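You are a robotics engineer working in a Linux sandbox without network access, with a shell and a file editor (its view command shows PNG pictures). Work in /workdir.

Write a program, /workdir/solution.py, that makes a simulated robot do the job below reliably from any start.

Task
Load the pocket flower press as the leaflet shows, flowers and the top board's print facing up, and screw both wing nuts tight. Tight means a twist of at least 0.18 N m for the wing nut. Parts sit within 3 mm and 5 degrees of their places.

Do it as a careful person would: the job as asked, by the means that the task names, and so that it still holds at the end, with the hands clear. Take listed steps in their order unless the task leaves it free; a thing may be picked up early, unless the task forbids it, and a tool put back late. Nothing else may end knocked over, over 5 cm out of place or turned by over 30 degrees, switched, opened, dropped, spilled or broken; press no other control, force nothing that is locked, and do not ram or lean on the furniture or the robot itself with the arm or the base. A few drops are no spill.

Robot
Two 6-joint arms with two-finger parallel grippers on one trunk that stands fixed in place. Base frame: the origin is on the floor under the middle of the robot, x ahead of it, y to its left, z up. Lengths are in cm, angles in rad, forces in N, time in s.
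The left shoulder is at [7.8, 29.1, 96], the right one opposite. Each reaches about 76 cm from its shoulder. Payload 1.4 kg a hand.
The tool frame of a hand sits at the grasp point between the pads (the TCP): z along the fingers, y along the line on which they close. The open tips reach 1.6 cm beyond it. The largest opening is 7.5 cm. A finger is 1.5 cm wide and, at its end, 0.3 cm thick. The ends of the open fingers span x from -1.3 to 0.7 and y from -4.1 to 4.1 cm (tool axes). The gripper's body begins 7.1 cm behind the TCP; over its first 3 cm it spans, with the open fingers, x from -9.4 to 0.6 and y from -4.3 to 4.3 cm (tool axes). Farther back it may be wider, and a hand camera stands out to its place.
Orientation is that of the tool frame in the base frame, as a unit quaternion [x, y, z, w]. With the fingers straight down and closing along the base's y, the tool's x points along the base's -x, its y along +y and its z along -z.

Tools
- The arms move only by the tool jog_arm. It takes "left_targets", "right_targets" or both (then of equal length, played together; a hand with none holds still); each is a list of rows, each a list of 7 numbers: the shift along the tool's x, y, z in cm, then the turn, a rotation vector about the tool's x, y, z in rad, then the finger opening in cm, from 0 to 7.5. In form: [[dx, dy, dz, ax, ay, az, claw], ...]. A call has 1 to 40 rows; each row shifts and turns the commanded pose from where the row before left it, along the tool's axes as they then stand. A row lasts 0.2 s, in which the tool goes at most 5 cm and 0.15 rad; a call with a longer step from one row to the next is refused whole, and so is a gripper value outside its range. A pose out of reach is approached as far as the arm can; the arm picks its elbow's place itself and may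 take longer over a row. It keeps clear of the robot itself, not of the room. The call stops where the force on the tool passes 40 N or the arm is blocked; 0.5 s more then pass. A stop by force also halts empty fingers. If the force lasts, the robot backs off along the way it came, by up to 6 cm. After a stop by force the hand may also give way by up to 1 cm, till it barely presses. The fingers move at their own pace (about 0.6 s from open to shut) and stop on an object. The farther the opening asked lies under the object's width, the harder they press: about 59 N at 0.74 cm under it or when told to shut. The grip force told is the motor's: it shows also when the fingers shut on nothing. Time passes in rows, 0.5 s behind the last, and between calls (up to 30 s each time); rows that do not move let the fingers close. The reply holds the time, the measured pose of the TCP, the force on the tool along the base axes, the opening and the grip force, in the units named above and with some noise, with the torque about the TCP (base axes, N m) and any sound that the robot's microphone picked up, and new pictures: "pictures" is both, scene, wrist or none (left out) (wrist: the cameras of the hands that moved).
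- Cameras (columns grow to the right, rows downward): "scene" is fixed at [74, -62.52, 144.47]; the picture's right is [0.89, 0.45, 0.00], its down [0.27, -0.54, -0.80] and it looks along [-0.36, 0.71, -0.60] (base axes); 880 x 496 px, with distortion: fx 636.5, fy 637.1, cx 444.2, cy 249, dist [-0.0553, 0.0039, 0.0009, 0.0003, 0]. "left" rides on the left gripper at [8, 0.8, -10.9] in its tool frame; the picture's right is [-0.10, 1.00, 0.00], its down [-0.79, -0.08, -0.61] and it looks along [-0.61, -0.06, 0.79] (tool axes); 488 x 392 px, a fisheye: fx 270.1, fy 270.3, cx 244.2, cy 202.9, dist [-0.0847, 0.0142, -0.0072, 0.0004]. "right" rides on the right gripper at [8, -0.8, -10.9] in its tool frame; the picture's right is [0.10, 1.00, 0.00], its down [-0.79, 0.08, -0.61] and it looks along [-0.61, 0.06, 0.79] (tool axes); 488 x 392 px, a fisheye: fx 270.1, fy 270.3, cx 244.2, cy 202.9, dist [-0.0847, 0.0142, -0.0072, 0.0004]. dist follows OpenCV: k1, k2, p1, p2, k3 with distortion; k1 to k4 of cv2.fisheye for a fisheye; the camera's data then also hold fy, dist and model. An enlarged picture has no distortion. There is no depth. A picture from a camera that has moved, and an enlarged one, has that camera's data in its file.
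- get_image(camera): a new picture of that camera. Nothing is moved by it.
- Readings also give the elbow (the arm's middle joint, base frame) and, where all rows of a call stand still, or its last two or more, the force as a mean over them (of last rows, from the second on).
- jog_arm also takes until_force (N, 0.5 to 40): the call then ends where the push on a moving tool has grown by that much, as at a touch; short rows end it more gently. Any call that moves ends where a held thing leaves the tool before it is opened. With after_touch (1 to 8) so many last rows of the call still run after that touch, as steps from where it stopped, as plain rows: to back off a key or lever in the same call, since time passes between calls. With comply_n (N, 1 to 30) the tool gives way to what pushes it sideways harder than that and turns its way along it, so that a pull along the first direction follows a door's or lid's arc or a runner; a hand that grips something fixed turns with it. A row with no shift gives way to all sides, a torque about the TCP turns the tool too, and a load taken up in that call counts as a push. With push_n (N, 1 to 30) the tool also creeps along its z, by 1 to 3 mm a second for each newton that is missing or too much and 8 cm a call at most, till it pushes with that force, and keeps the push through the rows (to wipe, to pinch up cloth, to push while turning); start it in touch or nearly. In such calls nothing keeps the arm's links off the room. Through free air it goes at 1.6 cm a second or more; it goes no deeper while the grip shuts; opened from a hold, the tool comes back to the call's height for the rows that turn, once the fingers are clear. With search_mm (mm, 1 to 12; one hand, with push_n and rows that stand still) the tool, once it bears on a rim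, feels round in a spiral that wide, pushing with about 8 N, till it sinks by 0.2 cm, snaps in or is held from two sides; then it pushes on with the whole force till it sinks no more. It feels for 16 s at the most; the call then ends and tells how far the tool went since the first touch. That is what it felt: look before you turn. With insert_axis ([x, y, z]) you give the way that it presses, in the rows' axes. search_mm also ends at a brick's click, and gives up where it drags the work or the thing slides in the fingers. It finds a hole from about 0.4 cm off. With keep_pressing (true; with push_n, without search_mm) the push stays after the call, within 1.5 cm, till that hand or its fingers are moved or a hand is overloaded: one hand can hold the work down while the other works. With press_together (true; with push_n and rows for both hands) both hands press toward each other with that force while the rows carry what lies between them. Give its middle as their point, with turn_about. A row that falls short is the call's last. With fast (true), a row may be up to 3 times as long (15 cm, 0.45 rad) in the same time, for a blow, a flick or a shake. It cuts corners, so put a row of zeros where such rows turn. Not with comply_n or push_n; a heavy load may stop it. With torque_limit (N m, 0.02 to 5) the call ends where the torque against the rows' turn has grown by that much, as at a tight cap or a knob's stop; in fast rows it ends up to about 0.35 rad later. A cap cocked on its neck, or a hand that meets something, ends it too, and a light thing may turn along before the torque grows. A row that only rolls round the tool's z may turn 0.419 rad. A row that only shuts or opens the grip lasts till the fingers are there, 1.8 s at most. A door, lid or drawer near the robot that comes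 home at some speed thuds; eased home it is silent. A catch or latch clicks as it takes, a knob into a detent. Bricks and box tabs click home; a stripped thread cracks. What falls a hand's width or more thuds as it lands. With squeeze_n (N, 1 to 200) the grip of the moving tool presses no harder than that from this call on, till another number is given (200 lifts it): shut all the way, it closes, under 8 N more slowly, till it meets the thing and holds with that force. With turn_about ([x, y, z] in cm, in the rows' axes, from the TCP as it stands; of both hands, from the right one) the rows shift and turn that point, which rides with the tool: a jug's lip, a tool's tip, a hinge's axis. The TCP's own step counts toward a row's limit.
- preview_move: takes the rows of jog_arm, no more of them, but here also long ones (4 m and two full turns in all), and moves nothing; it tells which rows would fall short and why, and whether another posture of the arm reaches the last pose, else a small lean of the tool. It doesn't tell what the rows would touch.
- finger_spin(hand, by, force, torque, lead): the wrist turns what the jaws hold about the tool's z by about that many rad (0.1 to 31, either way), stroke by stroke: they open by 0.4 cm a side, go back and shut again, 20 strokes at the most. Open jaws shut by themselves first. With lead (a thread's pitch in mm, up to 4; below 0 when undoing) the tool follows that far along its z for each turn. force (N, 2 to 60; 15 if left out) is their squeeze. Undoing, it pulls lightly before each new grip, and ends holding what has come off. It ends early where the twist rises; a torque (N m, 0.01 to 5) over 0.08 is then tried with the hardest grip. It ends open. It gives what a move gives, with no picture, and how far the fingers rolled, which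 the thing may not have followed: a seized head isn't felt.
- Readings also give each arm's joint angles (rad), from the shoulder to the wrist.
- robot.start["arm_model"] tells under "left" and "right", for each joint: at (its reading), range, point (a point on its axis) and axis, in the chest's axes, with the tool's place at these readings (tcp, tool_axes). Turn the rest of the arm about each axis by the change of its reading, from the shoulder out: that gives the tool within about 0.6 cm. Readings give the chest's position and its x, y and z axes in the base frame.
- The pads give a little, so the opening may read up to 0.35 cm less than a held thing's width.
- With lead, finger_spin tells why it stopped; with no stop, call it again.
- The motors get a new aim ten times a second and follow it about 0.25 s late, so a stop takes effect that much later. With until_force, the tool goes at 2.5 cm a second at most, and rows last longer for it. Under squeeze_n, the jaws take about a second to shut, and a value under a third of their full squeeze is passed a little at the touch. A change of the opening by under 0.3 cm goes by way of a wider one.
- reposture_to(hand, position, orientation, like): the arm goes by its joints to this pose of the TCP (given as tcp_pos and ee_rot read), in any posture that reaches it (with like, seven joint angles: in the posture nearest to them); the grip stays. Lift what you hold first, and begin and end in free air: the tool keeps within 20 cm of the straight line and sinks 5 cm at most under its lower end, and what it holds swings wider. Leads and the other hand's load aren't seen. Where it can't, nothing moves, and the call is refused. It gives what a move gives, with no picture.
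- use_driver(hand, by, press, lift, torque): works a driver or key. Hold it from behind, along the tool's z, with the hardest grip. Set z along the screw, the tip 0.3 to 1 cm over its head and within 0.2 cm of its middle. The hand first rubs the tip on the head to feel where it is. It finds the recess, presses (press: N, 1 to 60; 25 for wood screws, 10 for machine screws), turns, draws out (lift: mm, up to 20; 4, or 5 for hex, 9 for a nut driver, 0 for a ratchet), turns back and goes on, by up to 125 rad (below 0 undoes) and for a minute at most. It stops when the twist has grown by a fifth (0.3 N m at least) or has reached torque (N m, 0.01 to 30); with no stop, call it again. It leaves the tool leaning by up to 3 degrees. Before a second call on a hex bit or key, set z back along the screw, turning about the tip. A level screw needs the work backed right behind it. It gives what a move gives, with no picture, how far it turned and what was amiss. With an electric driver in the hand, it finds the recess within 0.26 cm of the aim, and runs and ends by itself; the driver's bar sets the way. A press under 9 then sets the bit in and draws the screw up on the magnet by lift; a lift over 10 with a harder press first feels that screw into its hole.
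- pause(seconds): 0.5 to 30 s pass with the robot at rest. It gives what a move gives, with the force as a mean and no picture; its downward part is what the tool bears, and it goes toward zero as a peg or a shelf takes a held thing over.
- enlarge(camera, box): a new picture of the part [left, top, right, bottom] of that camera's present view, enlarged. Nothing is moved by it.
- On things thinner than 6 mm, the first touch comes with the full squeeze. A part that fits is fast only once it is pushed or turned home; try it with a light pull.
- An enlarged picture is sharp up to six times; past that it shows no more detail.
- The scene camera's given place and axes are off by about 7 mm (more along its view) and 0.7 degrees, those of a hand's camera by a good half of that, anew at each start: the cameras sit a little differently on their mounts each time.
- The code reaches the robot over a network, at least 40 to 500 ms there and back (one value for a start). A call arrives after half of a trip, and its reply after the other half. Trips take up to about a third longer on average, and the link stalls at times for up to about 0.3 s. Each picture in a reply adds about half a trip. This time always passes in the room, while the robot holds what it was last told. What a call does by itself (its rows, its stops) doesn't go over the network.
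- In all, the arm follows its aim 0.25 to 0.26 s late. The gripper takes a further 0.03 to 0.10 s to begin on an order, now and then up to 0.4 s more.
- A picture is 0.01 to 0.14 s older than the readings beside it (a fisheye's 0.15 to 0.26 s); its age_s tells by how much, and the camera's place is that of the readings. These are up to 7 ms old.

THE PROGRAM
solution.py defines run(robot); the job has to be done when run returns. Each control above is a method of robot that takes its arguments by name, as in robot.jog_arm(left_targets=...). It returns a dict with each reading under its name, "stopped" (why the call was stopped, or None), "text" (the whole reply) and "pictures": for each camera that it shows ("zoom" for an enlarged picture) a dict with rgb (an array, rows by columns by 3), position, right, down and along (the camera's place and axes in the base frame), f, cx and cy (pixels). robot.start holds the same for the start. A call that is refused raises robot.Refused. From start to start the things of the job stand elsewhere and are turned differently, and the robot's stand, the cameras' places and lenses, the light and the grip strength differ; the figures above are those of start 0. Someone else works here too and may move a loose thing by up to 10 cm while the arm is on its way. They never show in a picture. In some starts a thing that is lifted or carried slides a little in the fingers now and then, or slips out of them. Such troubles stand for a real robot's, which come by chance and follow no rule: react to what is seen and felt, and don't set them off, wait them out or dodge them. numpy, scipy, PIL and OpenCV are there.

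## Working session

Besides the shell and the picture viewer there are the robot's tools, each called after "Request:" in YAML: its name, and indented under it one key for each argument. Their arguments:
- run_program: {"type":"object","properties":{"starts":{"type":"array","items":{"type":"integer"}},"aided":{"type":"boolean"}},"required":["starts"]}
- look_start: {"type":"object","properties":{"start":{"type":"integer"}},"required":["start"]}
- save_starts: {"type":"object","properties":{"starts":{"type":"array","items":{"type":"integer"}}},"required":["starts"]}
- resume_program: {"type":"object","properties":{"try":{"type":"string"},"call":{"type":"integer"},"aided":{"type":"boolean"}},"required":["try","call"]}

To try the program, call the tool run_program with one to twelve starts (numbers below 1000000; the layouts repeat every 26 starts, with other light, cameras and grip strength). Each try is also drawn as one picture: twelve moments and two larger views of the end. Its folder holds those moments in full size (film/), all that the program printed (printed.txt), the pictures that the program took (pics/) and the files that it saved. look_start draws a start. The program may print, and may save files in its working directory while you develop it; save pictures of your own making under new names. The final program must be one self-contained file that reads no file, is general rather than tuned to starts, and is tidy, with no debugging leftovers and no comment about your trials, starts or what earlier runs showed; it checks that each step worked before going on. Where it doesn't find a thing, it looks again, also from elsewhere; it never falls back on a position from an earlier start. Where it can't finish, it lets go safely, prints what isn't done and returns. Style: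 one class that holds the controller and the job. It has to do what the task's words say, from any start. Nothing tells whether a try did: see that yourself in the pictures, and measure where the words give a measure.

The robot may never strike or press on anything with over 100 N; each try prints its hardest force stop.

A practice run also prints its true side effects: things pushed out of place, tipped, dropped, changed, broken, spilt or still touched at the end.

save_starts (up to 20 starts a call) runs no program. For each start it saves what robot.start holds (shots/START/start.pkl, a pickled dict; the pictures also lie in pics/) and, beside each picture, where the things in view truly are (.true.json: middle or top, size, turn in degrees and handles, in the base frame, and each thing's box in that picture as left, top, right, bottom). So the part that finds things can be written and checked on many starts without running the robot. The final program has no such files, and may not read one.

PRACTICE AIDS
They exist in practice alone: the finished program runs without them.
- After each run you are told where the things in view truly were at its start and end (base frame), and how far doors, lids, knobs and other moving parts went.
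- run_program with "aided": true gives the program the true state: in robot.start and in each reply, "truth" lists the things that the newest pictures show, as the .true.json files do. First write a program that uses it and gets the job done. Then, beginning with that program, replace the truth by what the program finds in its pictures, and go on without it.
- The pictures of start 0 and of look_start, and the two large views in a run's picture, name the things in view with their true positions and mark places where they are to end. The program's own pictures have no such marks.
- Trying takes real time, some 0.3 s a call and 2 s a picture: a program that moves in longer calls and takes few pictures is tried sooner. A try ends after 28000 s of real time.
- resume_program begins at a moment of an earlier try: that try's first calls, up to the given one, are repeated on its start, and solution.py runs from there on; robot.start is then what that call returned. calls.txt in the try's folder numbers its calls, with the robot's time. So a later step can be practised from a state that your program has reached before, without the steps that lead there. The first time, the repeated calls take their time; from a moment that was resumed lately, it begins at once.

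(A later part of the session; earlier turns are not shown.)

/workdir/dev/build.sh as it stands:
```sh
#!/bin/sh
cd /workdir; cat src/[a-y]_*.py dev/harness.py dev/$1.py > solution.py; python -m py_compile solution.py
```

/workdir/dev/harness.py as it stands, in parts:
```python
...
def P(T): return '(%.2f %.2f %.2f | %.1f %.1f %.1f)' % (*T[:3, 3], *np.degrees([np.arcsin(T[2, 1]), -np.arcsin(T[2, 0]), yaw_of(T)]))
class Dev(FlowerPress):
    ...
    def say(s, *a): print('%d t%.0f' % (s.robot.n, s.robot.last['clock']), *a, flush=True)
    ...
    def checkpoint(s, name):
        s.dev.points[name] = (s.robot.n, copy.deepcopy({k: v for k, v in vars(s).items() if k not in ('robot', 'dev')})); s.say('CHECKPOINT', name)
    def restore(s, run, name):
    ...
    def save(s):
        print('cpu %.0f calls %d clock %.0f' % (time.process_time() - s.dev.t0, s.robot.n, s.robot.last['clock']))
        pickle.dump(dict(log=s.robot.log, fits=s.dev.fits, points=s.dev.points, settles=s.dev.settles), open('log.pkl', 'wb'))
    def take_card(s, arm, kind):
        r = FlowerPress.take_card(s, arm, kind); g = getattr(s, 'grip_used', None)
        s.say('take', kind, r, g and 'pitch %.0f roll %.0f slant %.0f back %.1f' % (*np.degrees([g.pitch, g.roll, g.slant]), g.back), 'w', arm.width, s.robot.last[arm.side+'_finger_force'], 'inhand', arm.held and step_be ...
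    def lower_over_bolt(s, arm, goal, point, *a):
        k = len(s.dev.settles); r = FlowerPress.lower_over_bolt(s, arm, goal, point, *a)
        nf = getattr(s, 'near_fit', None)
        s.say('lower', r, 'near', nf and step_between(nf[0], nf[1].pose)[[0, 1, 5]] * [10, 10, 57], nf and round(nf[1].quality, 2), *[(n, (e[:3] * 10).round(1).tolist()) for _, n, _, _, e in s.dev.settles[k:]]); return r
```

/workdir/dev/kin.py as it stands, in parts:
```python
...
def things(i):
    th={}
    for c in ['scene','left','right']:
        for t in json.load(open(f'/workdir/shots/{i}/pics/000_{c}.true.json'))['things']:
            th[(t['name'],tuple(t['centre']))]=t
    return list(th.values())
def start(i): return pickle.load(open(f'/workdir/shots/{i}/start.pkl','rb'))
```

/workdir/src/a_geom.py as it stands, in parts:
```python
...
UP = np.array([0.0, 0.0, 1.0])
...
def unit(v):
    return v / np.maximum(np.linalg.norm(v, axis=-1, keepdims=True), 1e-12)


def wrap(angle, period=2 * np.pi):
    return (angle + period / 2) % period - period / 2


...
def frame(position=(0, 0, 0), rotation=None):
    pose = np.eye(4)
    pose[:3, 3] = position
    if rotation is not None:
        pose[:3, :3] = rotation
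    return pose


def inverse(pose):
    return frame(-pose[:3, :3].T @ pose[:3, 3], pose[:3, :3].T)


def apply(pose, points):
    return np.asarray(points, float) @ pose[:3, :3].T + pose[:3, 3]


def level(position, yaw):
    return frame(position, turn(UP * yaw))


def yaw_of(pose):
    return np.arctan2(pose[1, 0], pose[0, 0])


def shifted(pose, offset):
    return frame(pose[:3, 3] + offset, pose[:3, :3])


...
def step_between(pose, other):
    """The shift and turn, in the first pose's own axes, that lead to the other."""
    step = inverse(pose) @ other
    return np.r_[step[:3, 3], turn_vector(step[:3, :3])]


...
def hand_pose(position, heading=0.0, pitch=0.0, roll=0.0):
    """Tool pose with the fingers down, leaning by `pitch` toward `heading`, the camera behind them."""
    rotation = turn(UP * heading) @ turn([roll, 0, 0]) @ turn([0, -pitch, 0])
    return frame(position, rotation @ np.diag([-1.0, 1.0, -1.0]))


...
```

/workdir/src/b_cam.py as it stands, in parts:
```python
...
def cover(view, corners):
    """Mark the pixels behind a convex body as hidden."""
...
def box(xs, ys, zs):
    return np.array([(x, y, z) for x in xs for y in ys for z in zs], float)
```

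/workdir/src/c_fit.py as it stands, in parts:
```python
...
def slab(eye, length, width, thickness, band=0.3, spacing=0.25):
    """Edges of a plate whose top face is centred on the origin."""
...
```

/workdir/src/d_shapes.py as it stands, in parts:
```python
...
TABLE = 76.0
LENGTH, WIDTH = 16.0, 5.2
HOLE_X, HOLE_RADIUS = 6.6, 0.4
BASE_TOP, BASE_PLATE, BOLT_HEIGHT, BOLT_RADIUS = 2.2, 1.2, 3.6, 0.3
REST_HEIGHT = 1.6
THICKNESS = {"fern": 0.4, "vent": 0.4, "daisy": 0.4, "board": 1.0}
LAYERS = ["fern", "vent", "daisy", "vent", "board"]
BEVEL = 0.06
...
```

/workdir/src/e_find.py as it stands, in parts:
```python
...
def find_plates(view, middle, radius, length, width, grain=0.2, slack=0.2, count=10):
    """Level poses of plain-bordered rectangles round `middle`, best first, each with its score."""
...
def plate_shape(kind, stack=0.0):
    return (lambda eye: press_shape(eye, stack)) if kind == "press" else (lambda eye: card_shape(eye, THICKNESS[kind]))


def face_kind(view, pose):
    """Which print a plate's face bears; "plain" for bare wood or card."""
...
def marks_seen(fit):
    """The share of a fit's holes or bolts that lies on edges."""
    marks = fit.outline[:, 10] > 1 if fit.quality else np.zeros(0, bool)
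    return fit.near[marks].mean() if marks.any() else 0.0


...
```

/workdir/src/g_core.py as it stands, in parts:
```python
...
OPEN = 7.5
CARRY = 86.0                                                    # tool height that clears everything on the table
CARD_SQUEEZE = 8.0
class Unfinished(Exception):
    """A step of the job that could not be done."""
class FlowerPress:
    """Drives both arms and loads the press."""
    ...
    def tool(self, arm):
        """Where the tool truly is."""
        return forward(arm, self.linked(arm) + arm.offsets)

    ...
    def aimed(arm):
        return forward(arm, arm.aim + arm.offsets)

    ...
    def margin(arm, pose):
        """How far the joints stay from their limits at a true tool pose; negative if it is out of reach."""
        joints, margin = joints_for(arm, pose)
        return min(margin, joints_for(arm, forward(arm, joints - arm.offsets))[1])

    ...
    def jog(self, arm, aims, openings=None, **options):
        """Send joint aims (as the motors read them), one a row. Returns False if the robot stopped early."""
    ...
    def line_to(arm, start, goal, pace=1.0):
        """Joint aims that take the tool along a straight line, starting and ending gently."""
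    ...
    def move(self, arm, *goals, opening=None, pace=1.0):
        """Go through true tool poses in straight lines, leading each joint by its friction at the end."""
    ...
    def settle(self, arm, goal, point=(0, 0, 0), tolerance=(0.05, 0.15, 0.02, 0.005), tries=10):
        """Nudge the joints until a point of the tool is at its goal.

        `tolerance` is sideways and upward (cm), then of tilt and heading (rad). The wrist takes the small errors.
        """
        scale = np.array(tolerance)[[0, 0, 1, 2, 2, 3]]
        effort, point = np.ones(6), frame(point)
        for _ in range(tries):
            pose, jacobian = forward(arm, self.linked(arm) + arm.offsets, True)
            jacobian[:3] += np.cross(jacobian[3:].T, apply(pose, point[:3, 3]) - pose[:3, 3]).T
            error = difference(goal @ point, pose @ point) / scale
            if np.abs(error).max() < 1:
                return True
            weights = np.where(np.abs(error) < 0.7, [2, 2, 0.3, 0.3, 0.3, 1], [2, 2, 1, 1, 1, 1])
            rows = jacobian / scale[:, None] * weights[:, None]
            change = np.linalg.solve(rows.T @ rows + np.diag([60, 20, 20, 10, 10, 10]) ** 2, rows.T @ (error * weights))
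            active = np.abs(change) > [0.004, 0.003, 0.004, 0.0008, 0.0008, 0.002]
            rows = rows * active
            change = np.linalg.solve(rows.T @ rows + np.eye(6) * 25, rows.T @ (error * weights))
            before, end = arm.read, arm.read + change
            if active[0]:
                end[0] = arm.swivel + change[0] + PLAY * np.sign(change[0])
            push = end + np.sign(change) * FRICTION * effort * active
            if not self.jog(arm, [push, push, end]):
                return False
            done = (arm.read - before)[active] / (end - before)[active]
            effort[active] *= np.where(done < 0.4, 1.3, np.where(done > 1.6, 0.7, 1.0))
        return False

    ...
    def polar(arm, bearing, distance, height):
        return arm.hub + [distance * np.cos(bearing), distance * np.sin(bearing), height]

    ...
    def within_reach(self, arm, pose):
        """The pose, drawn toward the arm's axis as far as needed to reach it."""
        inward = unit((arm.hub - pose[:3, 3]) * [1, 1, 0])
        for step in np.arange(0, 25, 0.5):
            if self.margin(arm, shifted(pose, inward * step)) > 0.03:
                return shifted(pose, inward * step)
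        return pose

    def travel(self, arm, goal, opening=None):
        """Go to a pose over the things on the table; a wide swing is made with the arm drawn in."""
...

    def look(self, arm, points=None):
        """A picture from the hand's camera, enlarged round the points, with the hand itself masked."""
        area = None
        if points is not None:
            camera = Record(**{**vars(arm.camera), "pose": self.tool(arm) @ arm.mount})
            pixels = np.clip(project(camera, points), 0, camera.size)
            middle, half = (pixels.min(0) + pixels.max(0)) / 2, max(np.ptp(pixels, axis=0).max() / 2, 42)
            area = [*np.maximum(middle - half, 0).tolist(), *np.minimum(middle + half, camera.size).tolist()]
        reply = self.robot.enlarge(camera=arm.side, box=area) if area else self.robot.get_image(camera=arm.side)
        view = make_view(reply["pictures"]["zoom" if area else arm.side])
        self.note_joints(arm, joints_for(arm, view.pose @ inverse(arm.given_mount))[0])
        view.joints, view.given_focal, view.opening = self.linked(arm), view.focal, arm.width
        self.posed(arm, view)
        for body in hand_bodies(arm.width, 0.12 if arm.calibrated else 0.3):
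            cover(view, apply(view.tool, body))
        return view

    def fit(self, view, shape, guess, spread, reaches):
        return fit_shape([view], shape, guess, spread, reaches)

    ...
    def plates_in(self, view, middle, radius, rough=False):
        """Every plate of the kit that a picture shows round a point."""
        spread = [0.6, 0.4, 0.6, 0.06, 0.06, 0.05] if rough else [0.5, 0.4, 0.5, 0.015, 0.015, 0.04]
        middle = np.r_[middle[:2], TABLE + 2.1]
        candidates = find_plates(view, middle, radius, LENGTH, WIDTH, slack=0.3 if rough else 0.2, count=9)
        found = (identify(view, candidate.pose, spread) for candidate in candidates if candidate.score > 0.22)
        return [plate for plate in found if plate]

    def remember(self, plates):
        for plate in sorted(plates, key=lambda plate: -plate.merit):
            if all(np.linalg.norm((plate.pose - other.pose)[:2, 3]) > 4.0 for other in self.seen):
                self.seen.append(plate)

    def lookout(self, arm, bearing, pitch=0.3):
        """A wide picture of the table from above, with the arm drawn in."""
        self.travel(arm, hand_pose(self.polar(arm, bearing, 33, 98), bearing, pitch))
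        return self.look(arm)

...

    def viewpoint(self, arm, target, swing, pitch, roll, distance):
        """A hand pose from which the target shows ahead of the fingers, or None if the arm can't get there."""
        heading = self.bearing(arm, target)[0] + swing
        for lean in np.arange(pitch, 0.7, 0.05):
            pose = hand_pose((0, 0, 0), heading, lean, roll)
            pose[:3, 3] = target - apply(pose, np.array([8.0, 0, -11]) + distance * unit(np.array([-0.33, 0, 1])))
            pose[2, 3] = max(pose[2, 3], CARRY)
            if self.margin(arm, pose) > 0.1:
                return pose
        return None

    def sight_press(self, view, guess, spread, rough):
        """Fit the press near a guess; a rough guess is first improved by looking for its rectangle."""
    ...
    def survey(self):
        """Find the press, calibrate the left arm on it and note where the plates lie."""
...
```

View /workdir/dev/a.png

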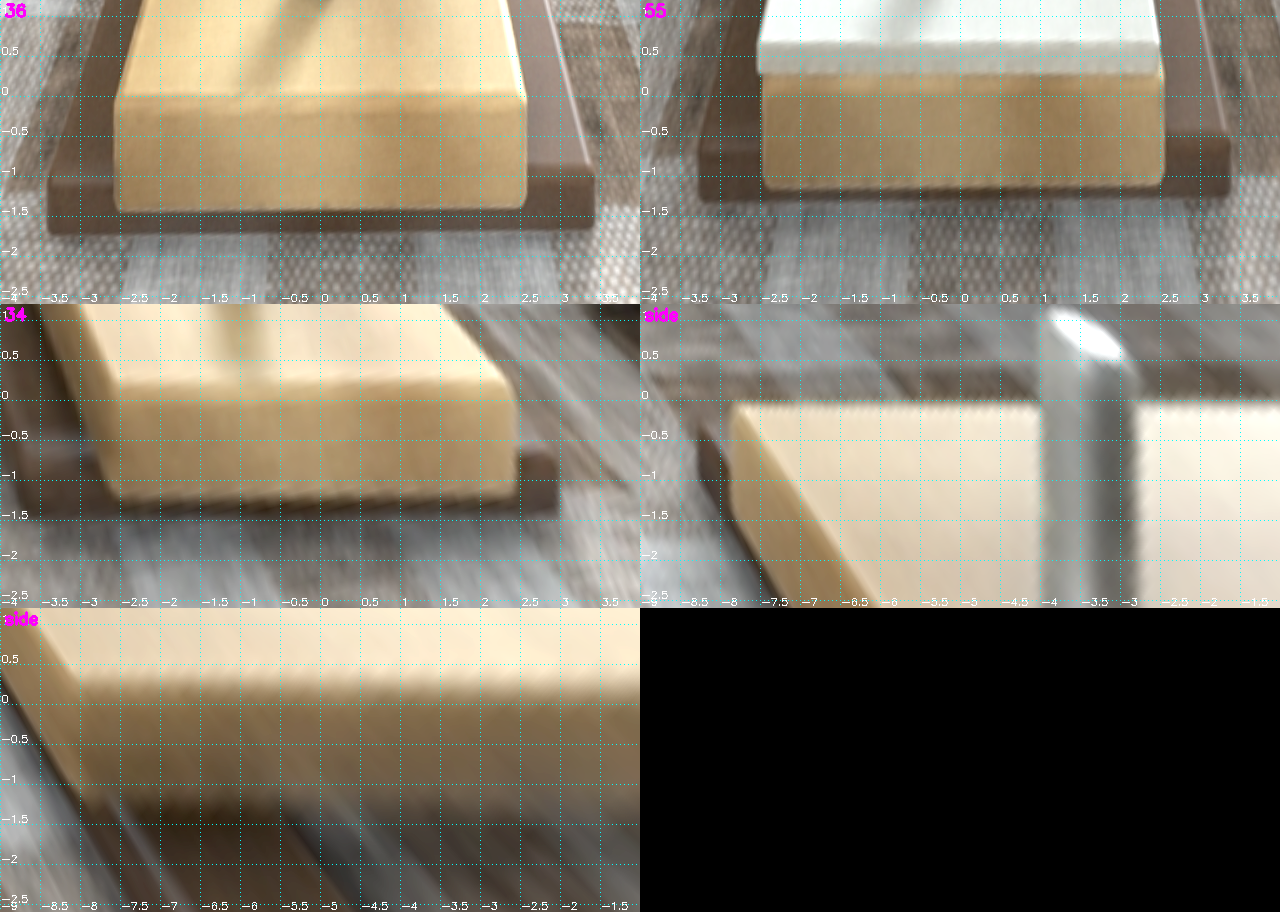

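```bash
cd /workdir/dev; sed -i 's/= 2.2, 1.2, 3.6, 0.3/= 2.2, 1.4, 3.6, 0.3/' ../src/d_shapes.py; cat leaf.py; cat t10.py; python - <<'E'
from kin import *
for i in range(26):
    th=things(i); g=lambda n:[t for t in th if t['name']==n]
    f=lambda t:'(%.0f,%.0f;%.0f)'%(*t['centre'][:2],t.get('yaw',t.get('turn_deg',0)))
    if i==0: print(g('press leaflet'), g('wing nut')[0], g('peg board'))
    print(i,*[n[:4]+' '+' '.join(f(t) for t in g(n)) for n in ('pocket press base','fern blotter','vent card','daisy blotter','top board','peg board','press leaflet')])
E
```

```text
exec(open('/workdir/src/a_geom.py').read()+open('/workdir/src/b_cam.py').read())
import pickle; from kin import things
np.set_printoptions(precision=1,suppress=True,linewidth=200)
C={0:[(603,100),(823,231),(697,400),(527,241)],3:[(534,76),(788,158),(712,350),(474,228)],6:[(596,113),(797,283),(665,428),(511,243)],1:[(563,20),(778,153),(676,291),(496,157)],23:[(658,78),(856,310),(685,432),(551,206)],
 19:[(609,62),(814,180),(703,332),(539,198)],17:[(645,74),(880,248),(713,414),(550,216)],12:[(587,70),(809,231),(682,376),(509,204)],14:[(622,90),(837,287),(690,423),(532,218)]}
for i,c in C.items():
    v=make_view(pickle.load(open(f'/workdir/shots/{i}/start.pkl','rb'))['pictures']['scene']); c=np.array(c,float)
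    br,bl=on_plane(v,c[2:],76.1)
    def f(x):
        u=unit(br-bl); n=np.cross(UP,u); up=(UP*np.cos(x[1])+n*np.sin(x[1]))*x[0]
        return (project(v,[bl+up,br+up])-c[:2]).ravel()
    r=least_squares(f,[28,0.3]); th=things(i)
    w=([t['centre'] for t in th if t['name']=='waxed sheet']+[[0,0,0]])[0]; b=[t['centre'] for t in th if t['name']=='pocket press base'][0]
    print(i,'bl',bl,'br',br,'w %.1f yaw %.1f h %.1f lean %.1f'%(np.linalg.norm(br-bl),np.degrees(np.arctan2(*(br-bl)[1::-1])),r.x[0],np.degrees(r.x[1])),r.fun,'rel wax',(bl-w)[:2],'rel base',(bl-b)[:2])
print([ (i,[t['centre'][:2] for t in things(i) if t['name']=='waxed sheet']) for i in range(26)])
from vis import *
from kin import things,start
D=np.radians
for i in range(26):
    s=start(i); T=things(i); f=[t for t in T if t['name']=='fern blotter'][0]; c=np.array(f['centre']); 
    out='%2d (%.0f,%.0f) %4.0f '%(i,c[0],c[1],(f['yaw']+90)%180-90)
    for h in('left','right'):
        A=arm_geometry(s['arm_model'][h],np.array(s['chest position'])); rad=c-A.points[0]; az=np.arctan2(rad[1],rad[0])
        hd=az+wrap(D(f['yaw'])-az,np.pi); out+=' | %s R%.0f off%4.0f:'%(h[0],np.hypot(*rad[:2]),np.degrees(hd-az))
        for off,roll,sl in((0,0,0),(3,0,0),(7,0,0),(7,12,0),(7,12,15)):
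            sg=np.sign(hd-az); best=None
            for p in range(0,75,1):
                P=c-off*np.array([np.cos(hd),np.sin(hd),0]); H=hand_pose(P,hd-sg*D(sl),D(p),-sg*D(roll)); H=H@frame([0,0,-1.0])
                if joints_for(A,H)[1]>0.0: best=p;break
            out+=' %3s'%(best if best is not None else '-')
    print(out)
[] {'name': 'wing nut', 'centre': [47.7, -6.4, 77.7], 'size': [3.4, 1.4, 1.9], 'yaw': -30.0, 'tilt': 0, 'foot_top_z': [76.8, 78.7], 'box': [426, 224, 439, 239]} [{'name': 'peg board', 'centre': [49.0, -9.7, 77.0], 'size': [11.0, 8.4, 2.1], 'yaw': -30.0, 'tilt': 0, 'foot_top_z': [76.0, 78.1], 'box': [386, 203, 442, 255]}]
0 pock (43,8;-52) fern (62,-3;-16) vent (47,18;-45) (33,0;-57) dais (32,37;-48) top  (39,43;-37) peg  (49,-10;-30) pres 
1 pock (41,3;-37) fern (70,-7;-51) vent (50,11;-46) (37,-11;-38) dais (35,23;-50) top  (42,31;-38) peg   pres 
2 pock (43,6;-46) fern (61,-3;-42) vent (50,12;-48) (32,3;-46) dais (36,31;-34) top  (44,38;-49) peg   pres 
3 pock (45,0;-41) fern (64,-9;-21) vent (53,8;-45) (41,-10;-48) dais (37,25;-41) top  (44,29;-43) peg  (53,-23;-64) pres 
4 pock (40,4;-50) fern (56,-8;-29) vent (47,11;-45) (30,-2;-69) dais (32,28;-53) top  (40,36;-47) peg  (50,-20;-56) pres 
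5 pock (44,1;-45) fern (64,-13;-43) vent (51,10;-50) (34,-6;-58) dais (36,27;-43) top  (44,32;-44) peg  (52,-19;-56) pres 
6 pock (47,19;-42) fern (66,11;-41) vent (54,25;-45) (40,14;-47) dais (40,42;-48) top  (45,50;-50) peg  (53,1;-38) pres 
7 pock (46,4;-48) fern (64,-5;-49) vent (47,16;-54) (39,-4;-49) dais (34,31;-50) top  (42,40;-42) peg  (57,-17;-61) pres 
8 pock (43,8;-50) fern (64,-7;-39) vent (51,17;-47) (38,-2;-53) dais (37,30;-46) top  (43,37;-46) peg   pres 
9 pock (47,4;-54) fern (64,-4;-54) vent (50,14;-45) (34,1;-28) dais (34,33;-51) top  (41,40;-54) peg   pres 
10 pock (43,8;-46) fern (60,-4;-42) vent (51,13;-50) (32,5;-47) dais (34,32;-51) top  (42,40;-47) peg   pres 
11 pock (45,-3;-46) fern (67,-11;-26) vent (46,8;-44) (38,-11;-54) dais (34,25;-54) top  (43,31;-52) peg  (56,-25;-48) pres 
12 pock (41,4;-47) fern (66,-14;-22) vent (50,8;-43) (36,-8;-24) dais (38,24;-46) top  (42,33;-54) peg  (49,-17;-39) pres 
13 pock (41,4;-47) fern (63,-12;-50) vent (49,9;-43) (32,-1;-51) dais (37,22;-45) top  (42,31;-49) peg   pres 
14 pock (42,3;-48) fern (56,-10;-50) vent (47,11;-45) (31,-5;-53) dais (30,28;-44) top  (38,35;-41) peg   pres 
15 pock (44,6;-37) fern (63,1;-47) vent (52,15;-34) (32,2;-57) dais (36,29;-40) top  (46,36;-48) peg  (52,-12;-35) pres 
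16 pock (42,2;-38) fern (68,-7;-62) vent (52,9;-42) (36,-10;-41) dais (35,25;-52) top  (41,32;-47) peg  (51,-18;-50) pres 
17 pock (43,6;-44) fern (67,-4;-80) vent (54,12;-70) (30,5;-59) dais (37,30;-39) top  (43,38;-38) peg  (55,-17;-63) pres 
18 pock (42,2;-46) fern (59,-9;-37) vent (46,10;-45) (27,1;-57) dais (33,29;-32) top  (41,34;-46) peg  (53,-20;-52) pres 
19 pock (44,7;-34) fern (69,-1;-71) vent (52,15;-45) (31,2;-36) dais (36,33;-50) top  (45,37;-45) peg  (51,-12;-11) pres 
20 pock (42,2;-49) fern (62,-10;-85) vent (47,10;-43) (32,-6;-37) dais (33,28;-63) top  (40,34;-49) peg  (47,-16;-55) pres 
21 pock (41,4;-44) fern (57,-5;-28) vent (47,11;-50) (31,-3;-36) dais (32,30;-45) top  (41,34;-47) peg  (48,-17;-37) pres 
22 pock (41,3;-35) fern (58,-12;-34) vent (51,10;-48) (32,-4;-58) dais (38,23;-36) top  (45,29;-40) peg   pres 
23 pock (49,3;-39) fern (67,-14;-43) vent (52,13;-43) (41,-4;-45) dais (39,29;-53) top  (46,35;-41) peg  (54,-16;-29) pres 
24 pock (42,1;137) fern (63,-12;-48) vent (50,6;-42) (31,-4;-50) dais (37,23;-29) top  (42,33;-48) peg  (50,-17;-54) pres 
25 pock (46,6;-46) fern (60,-5;-45) vent (50,13;-47) (38,-1;-30) dais (36,32;-48) top  (41,40;-49) peg   pres 
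```

```bash
cd /workdir; python - <<'E'
import re
p='src/g_core.py'; s=open(p).read()
s=s.replace("""        effort, point = np.ones(6), frame(point)
""","""        effort, drift, point = np.ones(6), np.zeros(6), frame(point)
""")
s=s.replace("""            if not self.jog(arm, [push, push, end]):
                return False
""","""            if not self.jog(arm, [push - drift, push - drift, end - drift]):
                return False
            drift[1:4] += np.where(np.abs(arm.read - end) > 0.007, 0.8 * (arm.read - end), 0.0)[1:4]
""")
s=s.replace('''    def viewpoint(self, arm, target, swing, pitch, roll, distance):
        """A hand pose from which the target shows ahead of the fingers, or None if the arm can't get there."""''','''    def viewpoint(self, arm, target, swing, pitch, roll, distance, sight=(-0.33, 0, 1)):
        """A hand pose from which the target shows along `sight` (tool axes), or None if the arm can't get there."""''')
s=s.replace("unit(np.array([-0.33, 0, 1]))","unit(np.array(sight))")
s=s.replace('''    def look(self, arm, points=None):
        """A picture from the hand's camera, enlarged round the points, with the hand itself masked."""''','''    def look(self, arm, points=None, mask_load=True):
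        """A picture from the hand's camera, enlarged round the points, with the hand and its load masked."""''')
s=s.replace('''            cover(view, apply(view.tool, body))
        return view
''','''            cover(view, apply(view.tool, body))
        if arm.held and mask_load:
            cover(view, apply(view.tool @ arm.held.pose, arm.held.body))
        return view
''')
open(p,'w').write(s)
E
cat > src/h_cards.py <<'E'

    # ---- keeping track of the press --------------------------------------------------------------------------

    def facing(self, arm, pose):
        """The same plate pose with its x pointing away from the arm."""
        away = np.cos(yaw_of(pose) - self.bearing(arm, pose[:3, 3])[0]) >= 0
        return pose if away else pose @ level((0, 0, 0), np.pi)

    def press_box(self, margin):
        return apply(self.press, box((-8 - margin, 8 + margin), (-2.6 - margin, 2.6 + margin), (-1, BOLT_HEIGHT)))

    def note_press(self, pose):
        self.press = level(np.r_[pose[:2, 3], TABLE + BASE_TOP], yaw_of(pose))

    def check_press(self, view):
        """Fit the press at its known place in a picture that shows all of it."""
        fit = self.sight_press(view, self.press, [0.4, 0.4, 0.1, 0.003, 0.003, 0.04], False)
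        if fit is None or fit.shown < 0.7:
            return False
        self.note_press(fit.pose)
        return True

    def locate_press(self, arm):
        """Look at the press from above, and for it if it isn't where it stood. Returns the picture that shows it."""
        for swing, distance in ((0, 24), (-0.4, 30), (0.4, 30), (0, 34), (-0.7, 26), (0.7, 26)):
            sight = (-0.2, 0.55 * np.sign(arm.hub[1]), 1) if arm.held else (-0.33, 0, 1)
            pose = self.viewpoint(arm, self.press[:3, 3], swing, 0.1, 0, distance, sight)
            if pose is None:
                continue
            self.travel(arm, pose)
            for _ in range(2):
                view = self.look(arm, self.press_box(1.5))
                if self.check_press(view):
                    return view
                wide = self.look(arm)
                plates = find_plates(wide, self.press[:3, 3] + UP * self.stack, 26, LENGTH, WIDTH, count=8)
                fits = [self.sight_press(wide, shifted(plate.pose, -UP * self.stack), [0.5, 0.4, 0.15, 0.005, 0.005, 0.04], False)
                        for plate in plates if plate.score > 0.2]
                if not any(fits):
                    break
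                self.note_press(max(filter(None, fits), key=lambda fit: fit.quality + marks_seen(fit)).pose)
        raise Unfinished("the press was lost from sight")

    # ---- cards and top board ---------------------------------------------------------------------------------

    def search(self, kind):
        """Look over the table until a plate of this kind shows."""
        bearings = (0.25, -0.1, -0.5, -0.85, 0.55) if kind in ("daisy", "board") else (-0.55, -0.8, -0.3, 0.1, -1.05)
        for pitch in (0.3, 0.55, 0.05):
            for bearing in bearings:
                view = self.lookout(self.left, bearing, pitch)
                plates = self.plates_in(view, self.polar(self.left, bearing, 40 + 25 * pitch, 0), 38, rough=pitch != 0.3)
                self.remember(plate for plate in plates
                              if plate.kind == kind or np.linalg.norm((plate.pose - self.press)[:2, 3]) > 3)
                if any(plate.kind == kind for plate in self.seen):
                    return
        raise Unfinished(f"the {kind} was not found")

    @staticmethod
    def holding(spot, pitch, depth, heading=0.0, roll=0.0):
        """The tool pose that has a spot between the pads and the shorter fingertip `depth` below it."""
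        pose = hand_pose((0, 0, 0), heading, pitch, roll)
        along = 1.6 - (depth - 0.62 * np.sin(pitch)) / np.cos(pitch)
        return shifted(pose, spot - apply(pose, (0, 0, along)))

    def plan_card_grip(self, arm, card, thickness):
        """The plainest way to take a card: the pose to come down in, the pose to close in and the card's pose then.

        Far cards are taken near their end with a leaning hand. One that lies far across the arm's line is turned on
        its rest as the fingers close, which keeps the wrist over the way that the arm came by.
        """
        bearing, distance = self.bearing(arm, card[:3, 3])
        across = wrap(bearing - yaw_of(card))
        side, room, best = np.sign(across), card[2, 3] - thickness / 2 - TABLE, None
        depth, press = min(0.6 + thickness / 8, room), self.facing(arm, self.press)
        for pitch, roll, slant, back in itertools.product(np.radians(range(9, 56, 3)), (0, 0.1, 0.19), (0, 0.26, 0.47), (2.5, 4, 5.5, 6.3, 7)):
            stray = max(0.0, abs(across) - slant - 0.35) * (distance > 55)
            cost = np.degrees(pitch + 1.5 * roll + 0.9 * slant + 2.5 * stray) + 2.0 * back
            if (roll and room < 1.5) or back > 7.3 - 2 * slant or (best and cost > best.cost):
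                continue
            spot, dip = np.array([-back, 0, -thickness / 2]), depth + 0.45 * WIDTH * np.sin(roll)
            turned = card @ level((0, 0, 0), side * slant)
            first = card @ self.holding(spot, pitch, dip, side * slant, side * roll)
            last = turned @ self.holding(spot, pitch, dip, 0, side * roll)
            at_pick = min(self.margin(arm, first), self.margin(arm, shifted(first, UP * 2)) + 0.04)
            at_press = min(self.margin(arm, shifted(press @ inverse(turned) @ last, UP * height)) for height in (0, 5))
            cost += 40 * max(0.0, 0.35 - at_pick) + 30 * max(0.0, 0.7 - at_press)
            if min(at_pick, at_press) > 0.05 and (best is None or cost < best.cost):
                best = Record(cost=cost, first=first, last=last, card=turned, slant=slant, pitch=pitch, roll=roll, back=back)
        return best

    def sight_card(self, arm, kind, guess):
        """The pose of a card that lies near `guess`, or None."""
        view = self.look(arm, apply(guess, box((-10, 10), (-4.5, 4.5), (0, -1))))
        fit = self.fit(view, plate_shape(kind), guess, [0.5, 0.4, 0.3, 0.015, 0.015, 0.04], (24, 8, 4))
        if fit.quality > 0.45 and marks_seen(fit) > 0.6 and face_kind(view, fit.pose) == FACES[kind]:
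            return fit.pose
        plates = [plate for plate in self.plates_in(self.look(arm), guess[:3, 3], 22) if plate.kind == kind]
        return min(plates, key=lambda plate: np.linalg.norm((plate.pose - guess)[:2, 3])).pose if plates else None

    def take_card(self, arm, kind):
        """Grip a card across its width and lift it. Returns whether the fingers closed on it."""
        if not any(plate.kind == kind for plate in self.seen):
            self.search(kind)
        plate = max((plate for plate in self.seen if plate.kind == kind), key=lambda plate: plate.merit)
        self.seen = [other for other in self.seen if other is not plate]
        card, steady, thickness = plate.pose, False, THICKNESS[kind]
        for _ in range(5):
            card = self.facing(arm, card if card[2, 2] < 0.998 else level(card[:3, 3], yaw_of(card)))
            grip = self.plan_card_grip(arm, card, thickness)
            if grip is None:
                raise Unfinished(f"the {kind} lies out of reach")
            if steady:
                break
            self.travel(arm, self.within_reach(arm, shifted(grip.first, UP * 6)), OPEN)
            guess, card = card, self.sight_card(arm, kind, card)
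            if card is None:
                return False
            steady = np.linalg.norm((card - guess)[:2, 3]) < 2.0
        self.grip_used = grip
        self.move(arm, shifted(grip.first, UP * 2))
        self.settle(arm, shifted(grip.first, UP * 2), tolerance=(0.2, 0.5, 0.02, 0.015), tries=3)
        self.move(arm, grip.first, pace=0.5)
        self.settle(arm, grip.first, tolerance=(0.25, 0.15, 0.02, 0.02), tries=5)
        if grip.slant:
            aims = self.line_to(arm, arm.aim, grip.last, 0.2)
            self.jog(arm, aims, np.linspace(OPEN, WIDTH + 0.8, len(aims)))
        self.grip(arm, 0.0, CARD_SQUEEZE)
        if not WIDTH - 0.5 < arm.width < WIDTH + 0.5:
            self.grip(arm, OPEN)
            self.move(arm, self.within_reach(arm, shifted(grip.last, UP * 6)))
            return False
        arm.held = Record(kind=kind, pose=inverse(self.tool(arm)) @ grip.card,
                          body=box((-8.1, 8.1), (-2.7, 2.7), (0.05, -thickness - 0.05)))
        self.move(arm, shifted(grip.last, UP * 1.5), self.within_reach(arm, shifted(grip.last, UP * 6)), pace=0.7)
        return True

    def see_card(self, arm, also=()):
        """Measure how the card lies in the fingers. Returns the picture with the card masked, or None if it's gone."""
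        held = arm.held
        view = self.look(arm, np.vstack([apply(self.tool(arm) @ held.pose, held.body * 1.12), *also]), mask_load=False)
        for spread, reaches in (([0.3, 0.2, 0.3, 0.03, 0.05, 0.02], (20, 6, 4)), ([0.8, 0.2, 0.8, 0.05, 0.2, 0.03], (70, 30, 10, 4))):
            fit = self.fit(view, plate_shape(held.kind), view.tool @ held.pose, spread, reaches)
            if arm.width > WIDTH - 0.6 and fit.quality > 0.5 and marks_seen(fit) > 0.4:
                held.pose = inverse(view.tool) @ fit.pose
                cover(view, apply(fit.pose, held.body))
                return view
        return None

    def lower_over_bolt(self, arm, goal, point):
        """Bring a held part from above down past the bolt's tip; `goal` is the tool's pose as the two just meet."""
        self.move(arm, shifted(goal, UP * 0.45), pace=0.5)
        self.settle(arm, shifted(goal, UP * 0.35), point, (0.04, 0.12, 0.02, 0.004))
        for height in (0.12, -0.12, -0.4):
            self.settle(arm, shifted(goal, UP * height), point, (0.05, 0.1, 0.03, 0.005), tries=4 if height > 0 else 3)
        return apply(self.tool(arm), point)[2] < apply(goal, point)[2] - 0.25

    def thread_card(self, arm):
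        """Pass the held card over both bolts and lower it onto the stack, unless it is lost on the way."""
        thickness = THICKNESS[arm.held.kind]

        def tool_for(height):
            return press @ frame(UP * (height + thickness)) @ inverse(arm.held.pose)

        if self.see_card(arm) is None:
            return
        for _ in range(6):
            press = self.press = self.facing(arm, self.press)
            self.travel(arm, tool_for(BOLT_HEIGHT + 1.3))
            view = self.see_card(arm, [self.press_box(0.5)])
            if view is None:
                return
            fit = self.fit(view, plate_shape("press", self.stack), press, [0.15, 0.15, 0.08, 0.002, 0.002, 0.005], (16, 6, 4))
            self.near_fit = (press, fit)
            if fit.quality < 0.6 or np.abs(step_between(press, fit.pose)[[0, 1, 5]] / [0.3, 0.3, 0.012]).max() > 1:
                self.move(arm, tool_for(BOLT_HEIGHT + 4.0))
                self.locate_press(arm)
                continue
            press = fit.pose
            if self.lower_over_bolt(arm, tool_for(BOLT_HEIGHT), arm.held.pose[:3, 3]):
                tips = apply(inverse(arm.held.pose), box((-0.6, 0.65), (-WIDTH / 2, WIDTH / 2), (1.6,)))
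                self.move(arm, tool_for(min(self.stack + max(0.1 - thickness - tips[:, 2].min(), 0.2), BOLT_HEIGHT - 0.4)), pace=0.3)
                self.let_go = self.tool(arm) @ arm.held.pose
                return
            self.move(arm, tool_for(BOLT_HEIGHT + 1.3))
        raise Unfinished(f"the {arm.held.kind} would not go over the bolts")

    def layer_is_on(self, arm, kind):
        """Whether a card of this kind now lies flat on the stack; if so, the stack has grown by it."""
        below, self.stack = self.stack, self.stack + THICKNESS[kind]
        view = self.look(arm, self.press_box(1.5))
        if not self.check_press(view):
            view = self.locate_press(arm)
        top = self.press @ frame(UP * self.stack)
        fit = self.fit(view, lambda eye: slab(eye, LENGTH, WIDTH, THICKNESS[kind]), top, [0.2, 0.2, 0.3, 0.02, 0.03, 0.02], (12, 4))
        self.top_fit = (top, fit, face_kind(view, top))
        if face_kind(view, top) == FACES[kind] and fit.quality > 0.5 and np.abs(apply(inverse(top) @ fit.pose, box((-8, 8), (0,), (0,)))[:, 2]).max() < 0.45:
            return True
        self.stack = below
        return False

    def lay(self, kind):
        arm = self.left
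        for _ in range(6):
            if not self.take_card(arm, kind):
                continue
            self.thread_card(arm)
            self.grip(arm, OPEN)
            arm.held = None
            self.move(arm, self.within_reach(arm, shifted(self.aimed(arm), UP * max(CARRY + 1 - self.aimed(arm)[2, 3], 1.0))))
            if self.layer_is_on(arm, kind):
                return
        raise Unfinished(f"the {kind} could not be laid")
E
sed -i '1i import itertools' src/a_geom.py
sed -i 's/^LAYERS = /FACES = {"fern": "fern", "vent": "plain", "daisy": "daisy", "board": "board"}\nLAYERS = /' src/d_shapes.py
python - <<'E'
p='/workdir/dev/harness.py'; s=open(p).read()
i=s.index("    def take_card")
s=s[:i]+'''    def take_card(s, arm, kind):
        r = FlowerPress.take_card(s, arm, kind); g = getattr(s, 'grip_used', None)
        s.say('take', kind, r, g and 'p%.0f r%.0f s%.0f b%.1f' % (*np.degrees([g.pitch, g.roll, g.slant]), g.back), 'w', arm.width, arm.held and step_between(inverse(g.last) @ g.card, arm.held.pose)[:3]); return r
    def see_card(s, arm, *a):
        b = arm.held.pose; r = FlowerPress.see_card(s, arm, *a); d = step_between(b, arm.held.pose) * [1, 1, 1, 57, 57, 57]
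        if r is None or np.abs(d / [.15, .15, .15, 2, 1, .7]).max() > 1: s.say('  see_card', r is not None, d, arm.width)
        return r
    def lower_over_bolt(s, arm, goal, point, *a):
        k = len(s.dev.settles); r = FlowerPress.lower_over_bolt(s, arm, goal, point, *a)
        nf = getattr(s, 'near_fit', None)
        s.say('  lower', r, nf and (step_between(nf[0], nf[1].pose)[[0, 1, 2, 5]] * [10, 10, 10, 57]).round(1), nf and round(nf[1].quality, 2), [n for _, n, _, _, e in s.dev.settles[k:]], 'worst %.1f' % max(np.hypot(*e[:2]) * 10 for _, n, _, _, e in s.dev.settles[k:])); return r
    def locate_press(s, arm):
        b = s.press; r = FlowerPress.locate_press(s, arm); s.say('  locate', P(b), P(s.press)); return r
    def layer_is_on(s, arm, kind):
        b = s.press; r = FlowerPress.layer_is_on(s, arm, kind); t, f, face = s.top_fit
        s.say('  on', r, face, 'q%.2f' % f.quality, (step_between(t, f.pose) * [10, 10, 10, 57, 57, 57]).round(1), 'press moved', (step_between(b, s.press)[[0, 1, 5]] * [10, 10, 57]).round(1)); return r
'''
open(p,'w').write(s)
E
cat > dev/e6.py <<'E'
def run(robot):
    s=Dev(robot)
    try:
        s.survey()
        for i,k in enumerate(LAYERS):
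            s.checkpoint('card%d'%i); s.lay(k)
        s.checkpoint('stacked')
    except Unfinished as e: s.say('UNFINISHED',e)
    finally: s.save()
E
sed -i "s/; s.say('CHECKPOINT', name)/; print('CP', name, s.robot.n, end=' ')/" dev/harness.py
dev/build.sh e6; cd dev; cat > t25.py <<'E'
import glob
for f in sorted(glob.glob('/workdir/src/[a-y]_*.py')): pass
exec(''.join(open(f).read() for f in sorted(glob.glob('/workdir/src/[a-y]_*.py'))))
from kin import things,start
for i in range(26):
    s=FlowerPress(Record(start=start(i))); T=things(i); g=lambda n:[level(np.r_[t['centre'][:2],z],np.radians(t['yaw'])) for t in T if t['name']==n for z in [t['foot_top_z'][1]]]
    s.press=g('pocket press base')[0]; s.note_press(s.press); out=''; t0=time.time()
    for n,k in (('fern blotter','fern'),('vent card','vent'),('daisy blotter','daisy'),('top board','board')):
        for c in g(n):
            G=s.plan_card_grip(s.left,s.facing(s.left,c),THICKNESS[k])
            out+=' | %s '%k[0]+('p%.0f r%.0f s%.0f b%.1f m%.2f' % (*np.degrees([G.pitch, G.roll, G.slant]), G.back,s.margin(s.left,G.first)) if G else 'NONE')
    print(i,out,'%.1fs'%(time.time()-t0))
E
python t25.py
```

```text
0  | f p30 r0 s0 b6.3 m0.36 | v p9 r0 s0 b2.5 m0.88 | v p9 r0 s0 b2.5 m0.97 | d p9 r0 s0 b2.5 m0.68 | b p9 r0 s0 b2.5 m0.96 0.6s
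1  | f p51 r0 s0 b7.0 m0.27 | v p9 r0 s0 b2.5 m0.74 | v p9 r0 s0 b2.5 m0.53 | d p9 r0 s0 b2.5 m0.78 | b p9 r0 s0 b2.5 m0.99 1.7s
2  | f p27 r0 s0 b6.3 m0.40 | v p9 r0 s0 b2.5 m0.76 | v p9 r0 s0 b2.5 m1.01 | d p9 r0 s0 b2.5 m0.77 | b p9 r0 s0 b2.5 m0.88 0.6s
3  | f p42 r0 s0 b6.3 m0.38 | v p12 r0 s0 b2.5 m0.55 | v p12 r0 s0 b2.5 m0.48 | d p12 r0 s0 b2.5 m0.81 | b p12 r0 s0 b2.5 m1.00 1.1s
4  | f p24 r0 s0 b6.3 m0.35 | v p9 r0 s0 b2.5 m0.82 | v p9 r0 s0 b2.5 m0.97 | d p9 r0 s0 b2.5 m0.65 | b p9 r0 s0 b2.5 m0.98 0.4s
5  | f p45 r0 s0 b6.3 m0.32 | v p9 r0 s0 b2.5 m0.67 | v p9 r0 s0 b2.5 m0.81 | d p9 r0 s0 b2.5 m0.80 | b p9 r0 s0 b2.5 m0.94 1.3s
6  | f p27 r0 s0 b6.3 m0.39 | v p9 r0 s0 b2.5 m0.69 | v p9 r0 s0 b2.5 m1.00 | d p9 r0 s0 b2.5 m0.86 | b p9 r0 s0 b2.5 m0.69 0.5s
7  | f p36 r0 s0 b6.3 m0.37 | v p9 r0 s0 b2.5 m0.85 | v p9 r0 s0 b2.5 m0.75 | d p9 r0 s0 b2.5 m0.72 | b p9 r0 s0 b2.5 m0.92 0.9s
8  | f p39 r0 s0 b5.5 m0.36 | v p9 r0 s0 b2.5 m0.75 | v p9 r0 s0 b2.5 m0.84 | d p9 r0 s0 b2.5 m0.84 | b p9 r0 s0 b2.5 m0.91 1.0s
9  | f p39 r0 s0 b6.3 m0.38 | v p9 r0 s0 b2.5 m0.76 | v p9 r0 s0 b2.5 m0.96 | d p9 r0 s0 b2.5 m0.75 | b p9 r0 s0 b2.5 m0.83 1.0s
10  | f p27 r0 s0 b6.3 m0.40 | v p9 r0 s0 b2.5 m0.70 | v p9 r0 s0 b2.5 m1.05 | d p9 r0 s0 b2.5 m0.73 | b p9 r0 s0 b2.5 m0.91 0.6s
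11  | f p48 r0 s0 b7.0 m0.39 | v p15 r0 s0 b2.5 m0.98 | v p15 r0 s0 b2.5 m0.82 | d p15 r0 s0 b2.5 m0.67 | b p15 r0 s0 b2.5 m1.01 1.5s
12  | f p51 r0 s0 b7.0 m0.33 | v p9 r0 s0 b2.5 m0.68 | v p9 r0 s0 b2.5 m0.70 | d p9 r0 s0 b2.5 m0.92 | b p9 r0 s0 b2.5 m0.95 1.6s
13  | f p42 r0 s0 b7.0 m0.35 | v p9 r0 s0 b2.5 m0.74 | v p9 r0 s0 b2.5 m0.96 | d p9 r0 s0 b2.5 m0.88 | b p9 r0 s0 b2.5 m0.96 1.2s
14  | f p27 r0 s0 b6.3 m0.40 | v p9 r0 s0 b2.5 m0.82 | v p9 r0 s0 b2.5 m0.91 | d p9 r0 s0 b2.5 m0.55 | b p9 r0 s0 b2.5 m0.91 0.6s
15  | f p27 r0 s0 b7.0 m0.34 | v p9 r0 s0 b2.5 m0.72 | v p9 r0 s0 b2.5 m1.01 | d p9 r0 s0 b2.5 m0.81 | b p9 r0 s0 b2.5 m0.85 0.6s
16  | f p51 r0 s15 b5.5 m0.30 | v p9 r0 s0 b2.5 m0.64 | v p9 r0 s0 b2.5 m0.68 | d p9 r0 s0 b2.5 m0.75 | b p9 r0 s0 b2.5 m0.99 1.5s
17  | f p54 r0 s27 b2.5 m0.23 | v p9 r0 s0 b2.5 m0.49 | v p9 r0 s0 b2.5 m1.00 | d p9 r0 s0 b2.5 m0.84 | b p9 r0 s0 b2.5 m0.93 1.4s
18  | f p30 r0 s0 b6.3 m0.40 | v p9 r0 s0 b2.5 m0.83 | v p9 r0 s0 b2.5 m1.03 | d p9 r0 s0 b2.5 m0.65 | b p9 r0 s0 b2.5 m0.98 0.7s
19  | f p54 r0 s27 b2.5 m0.33 | v p9 r0 s0 b2.5 m0.69 | v p9 r0 s0 b2.5 m1.01 | d p9 r0 s0 b2.5 m0.83 | b p9 r0 s0 b2.5 m0.88 1.4s
20  | f p51 r0 s27 b2.5 m0.28 | v p9 r0 s0 b2.5 m0.81 | v p9 r0 s0 b2.5 m0.86 | d p9 r0 s0 b2.5 m0.68 | b p9 r0 s0 b2.5 m0.98 1.3s
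21  | f p21 r0 s0 b7.0 m0.41 | v p9 r0 s0 b2.5 m0.81 | v p9 r0 s0 b2.5 m0.93 | d p9 r0 s0 b2.5 m0.61 | b p9 r0 s0 b2.5 m0.97 0.4s
22  | f p30 r0 s0 b7.0 m0.35 | v p9 r0 s0 b2.5 m0.67 | v p9 r0 s0 b2.5 m0.90 | d p9 r0 s0 b2.5 m0.90 | b p9 r0 s0 b2.5 m0.93 0.8s
23  | f p51 r0 s0 b7.0 m0.32 | v p15 r0 s0 b2.5 m0.86 | v p15 r0 s0 b2.5 m0.92 | d p15 r0 s0 b2.5 m0.88 | b p12 r0 s0 b2.5 m0.93 1.7s
24  | f p45 r0 s0 b5.5 m0.35 | v p9 r0 s0 b2.5 m0.67 | v p9 r0 s0 b2.5 m0.92 | d p9 r0 s0 b2.5 m0.86 | b p9 r0 s0 b2.5 m0.96 1.1s
25  | f p27 r0 s0 b6.3 m0.32 | v p9 r0 s0 b2.5 m0.73 | v p9 r0 s0 b2.5 m0.84 | d p9 r0 s0 b2.5 m0.79 | b p9 r0 s0 b2.5 m0.92 0.5s
```

```bash
cd /workdir; sed -i 's/cost = np.degrees(pitch + 1.5 \* roll + 0.9 \* slant + 2.5 \* stray) + 2.0 \* back/cost = np.degrees(pitch + 2 * max(0.0, pitch - 0.65) + 1.5 * roll + 0.9 * slant + 4 * stray) + 2.0 * back/; s/cost += 40 \* max(0.0, 0.35 - at_pick)/cost += 60 * max(0.0, 0.3 - at_pick)/' src/h_cards.py; dev/build.sh e6; cd dev; python t25.py | cut -c1-32 | paste - - -
```

```text
0  | f p30 r0 s0 b6.3 m0.36 | v 	1  | f p48 r0 s0 b7.0 m0.12 | v 	2  | f p24 r0 s0 b7.0 m0.31 | v 
3  | f p39 r0 s0 b7.0 m0.30 | v 	4  | f p24 r0 s0 b6.3 m0.35 | v 	5  | f p42 r0 s0 b7.0 m0.25 | v 
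6  | f p24 r0 s0 b7.0 m0.30 | v 	7  | f p33 r0 s0 b7.0 m0.28 | v 	8  | f p36 r0 s0 b6.3 m0.29 | v 
9  | f p36 r0 s15 b6.3 m0.36 | v	10  | f p24 r0 s0 b7.0 m0.31 | v	11  | f p45 r0 s0 b7.0 m0.22 | v
12  | f p48 r0 s0 b7.0 m0.17 | v	13  | f p39 r0 s0 b7.0 m0.17 | v	14  | f p24 r0 s0 b7.0 m0.31 | v
15  | f p27 r0 s0 b7.0 m0.34 | v	16  | f p45 r0 s15 b6.3 m0.07 | 	17  | f p42 r6 s27 b6.3 m0.05 | 
18  | f p27 r0 s0 b7.0 m0.31 | v	19  | f p42 r0 s27 b6.3 m0.05 | 	20  | f p42 r0 s27 b6.3 m0.11 | 
21  | f p21 r0 s0 b6.3 m0.30 | v	22  | f p30 r0 s0 b7.0 m0.35 | v	23  | f p48 r0 s0 b7.0 m0.16 | v
24  | f p39 r0 s0 b7.0 m0.21 | v	25  | f p27 r0 s0 b6.3 m0.32 | v	
```

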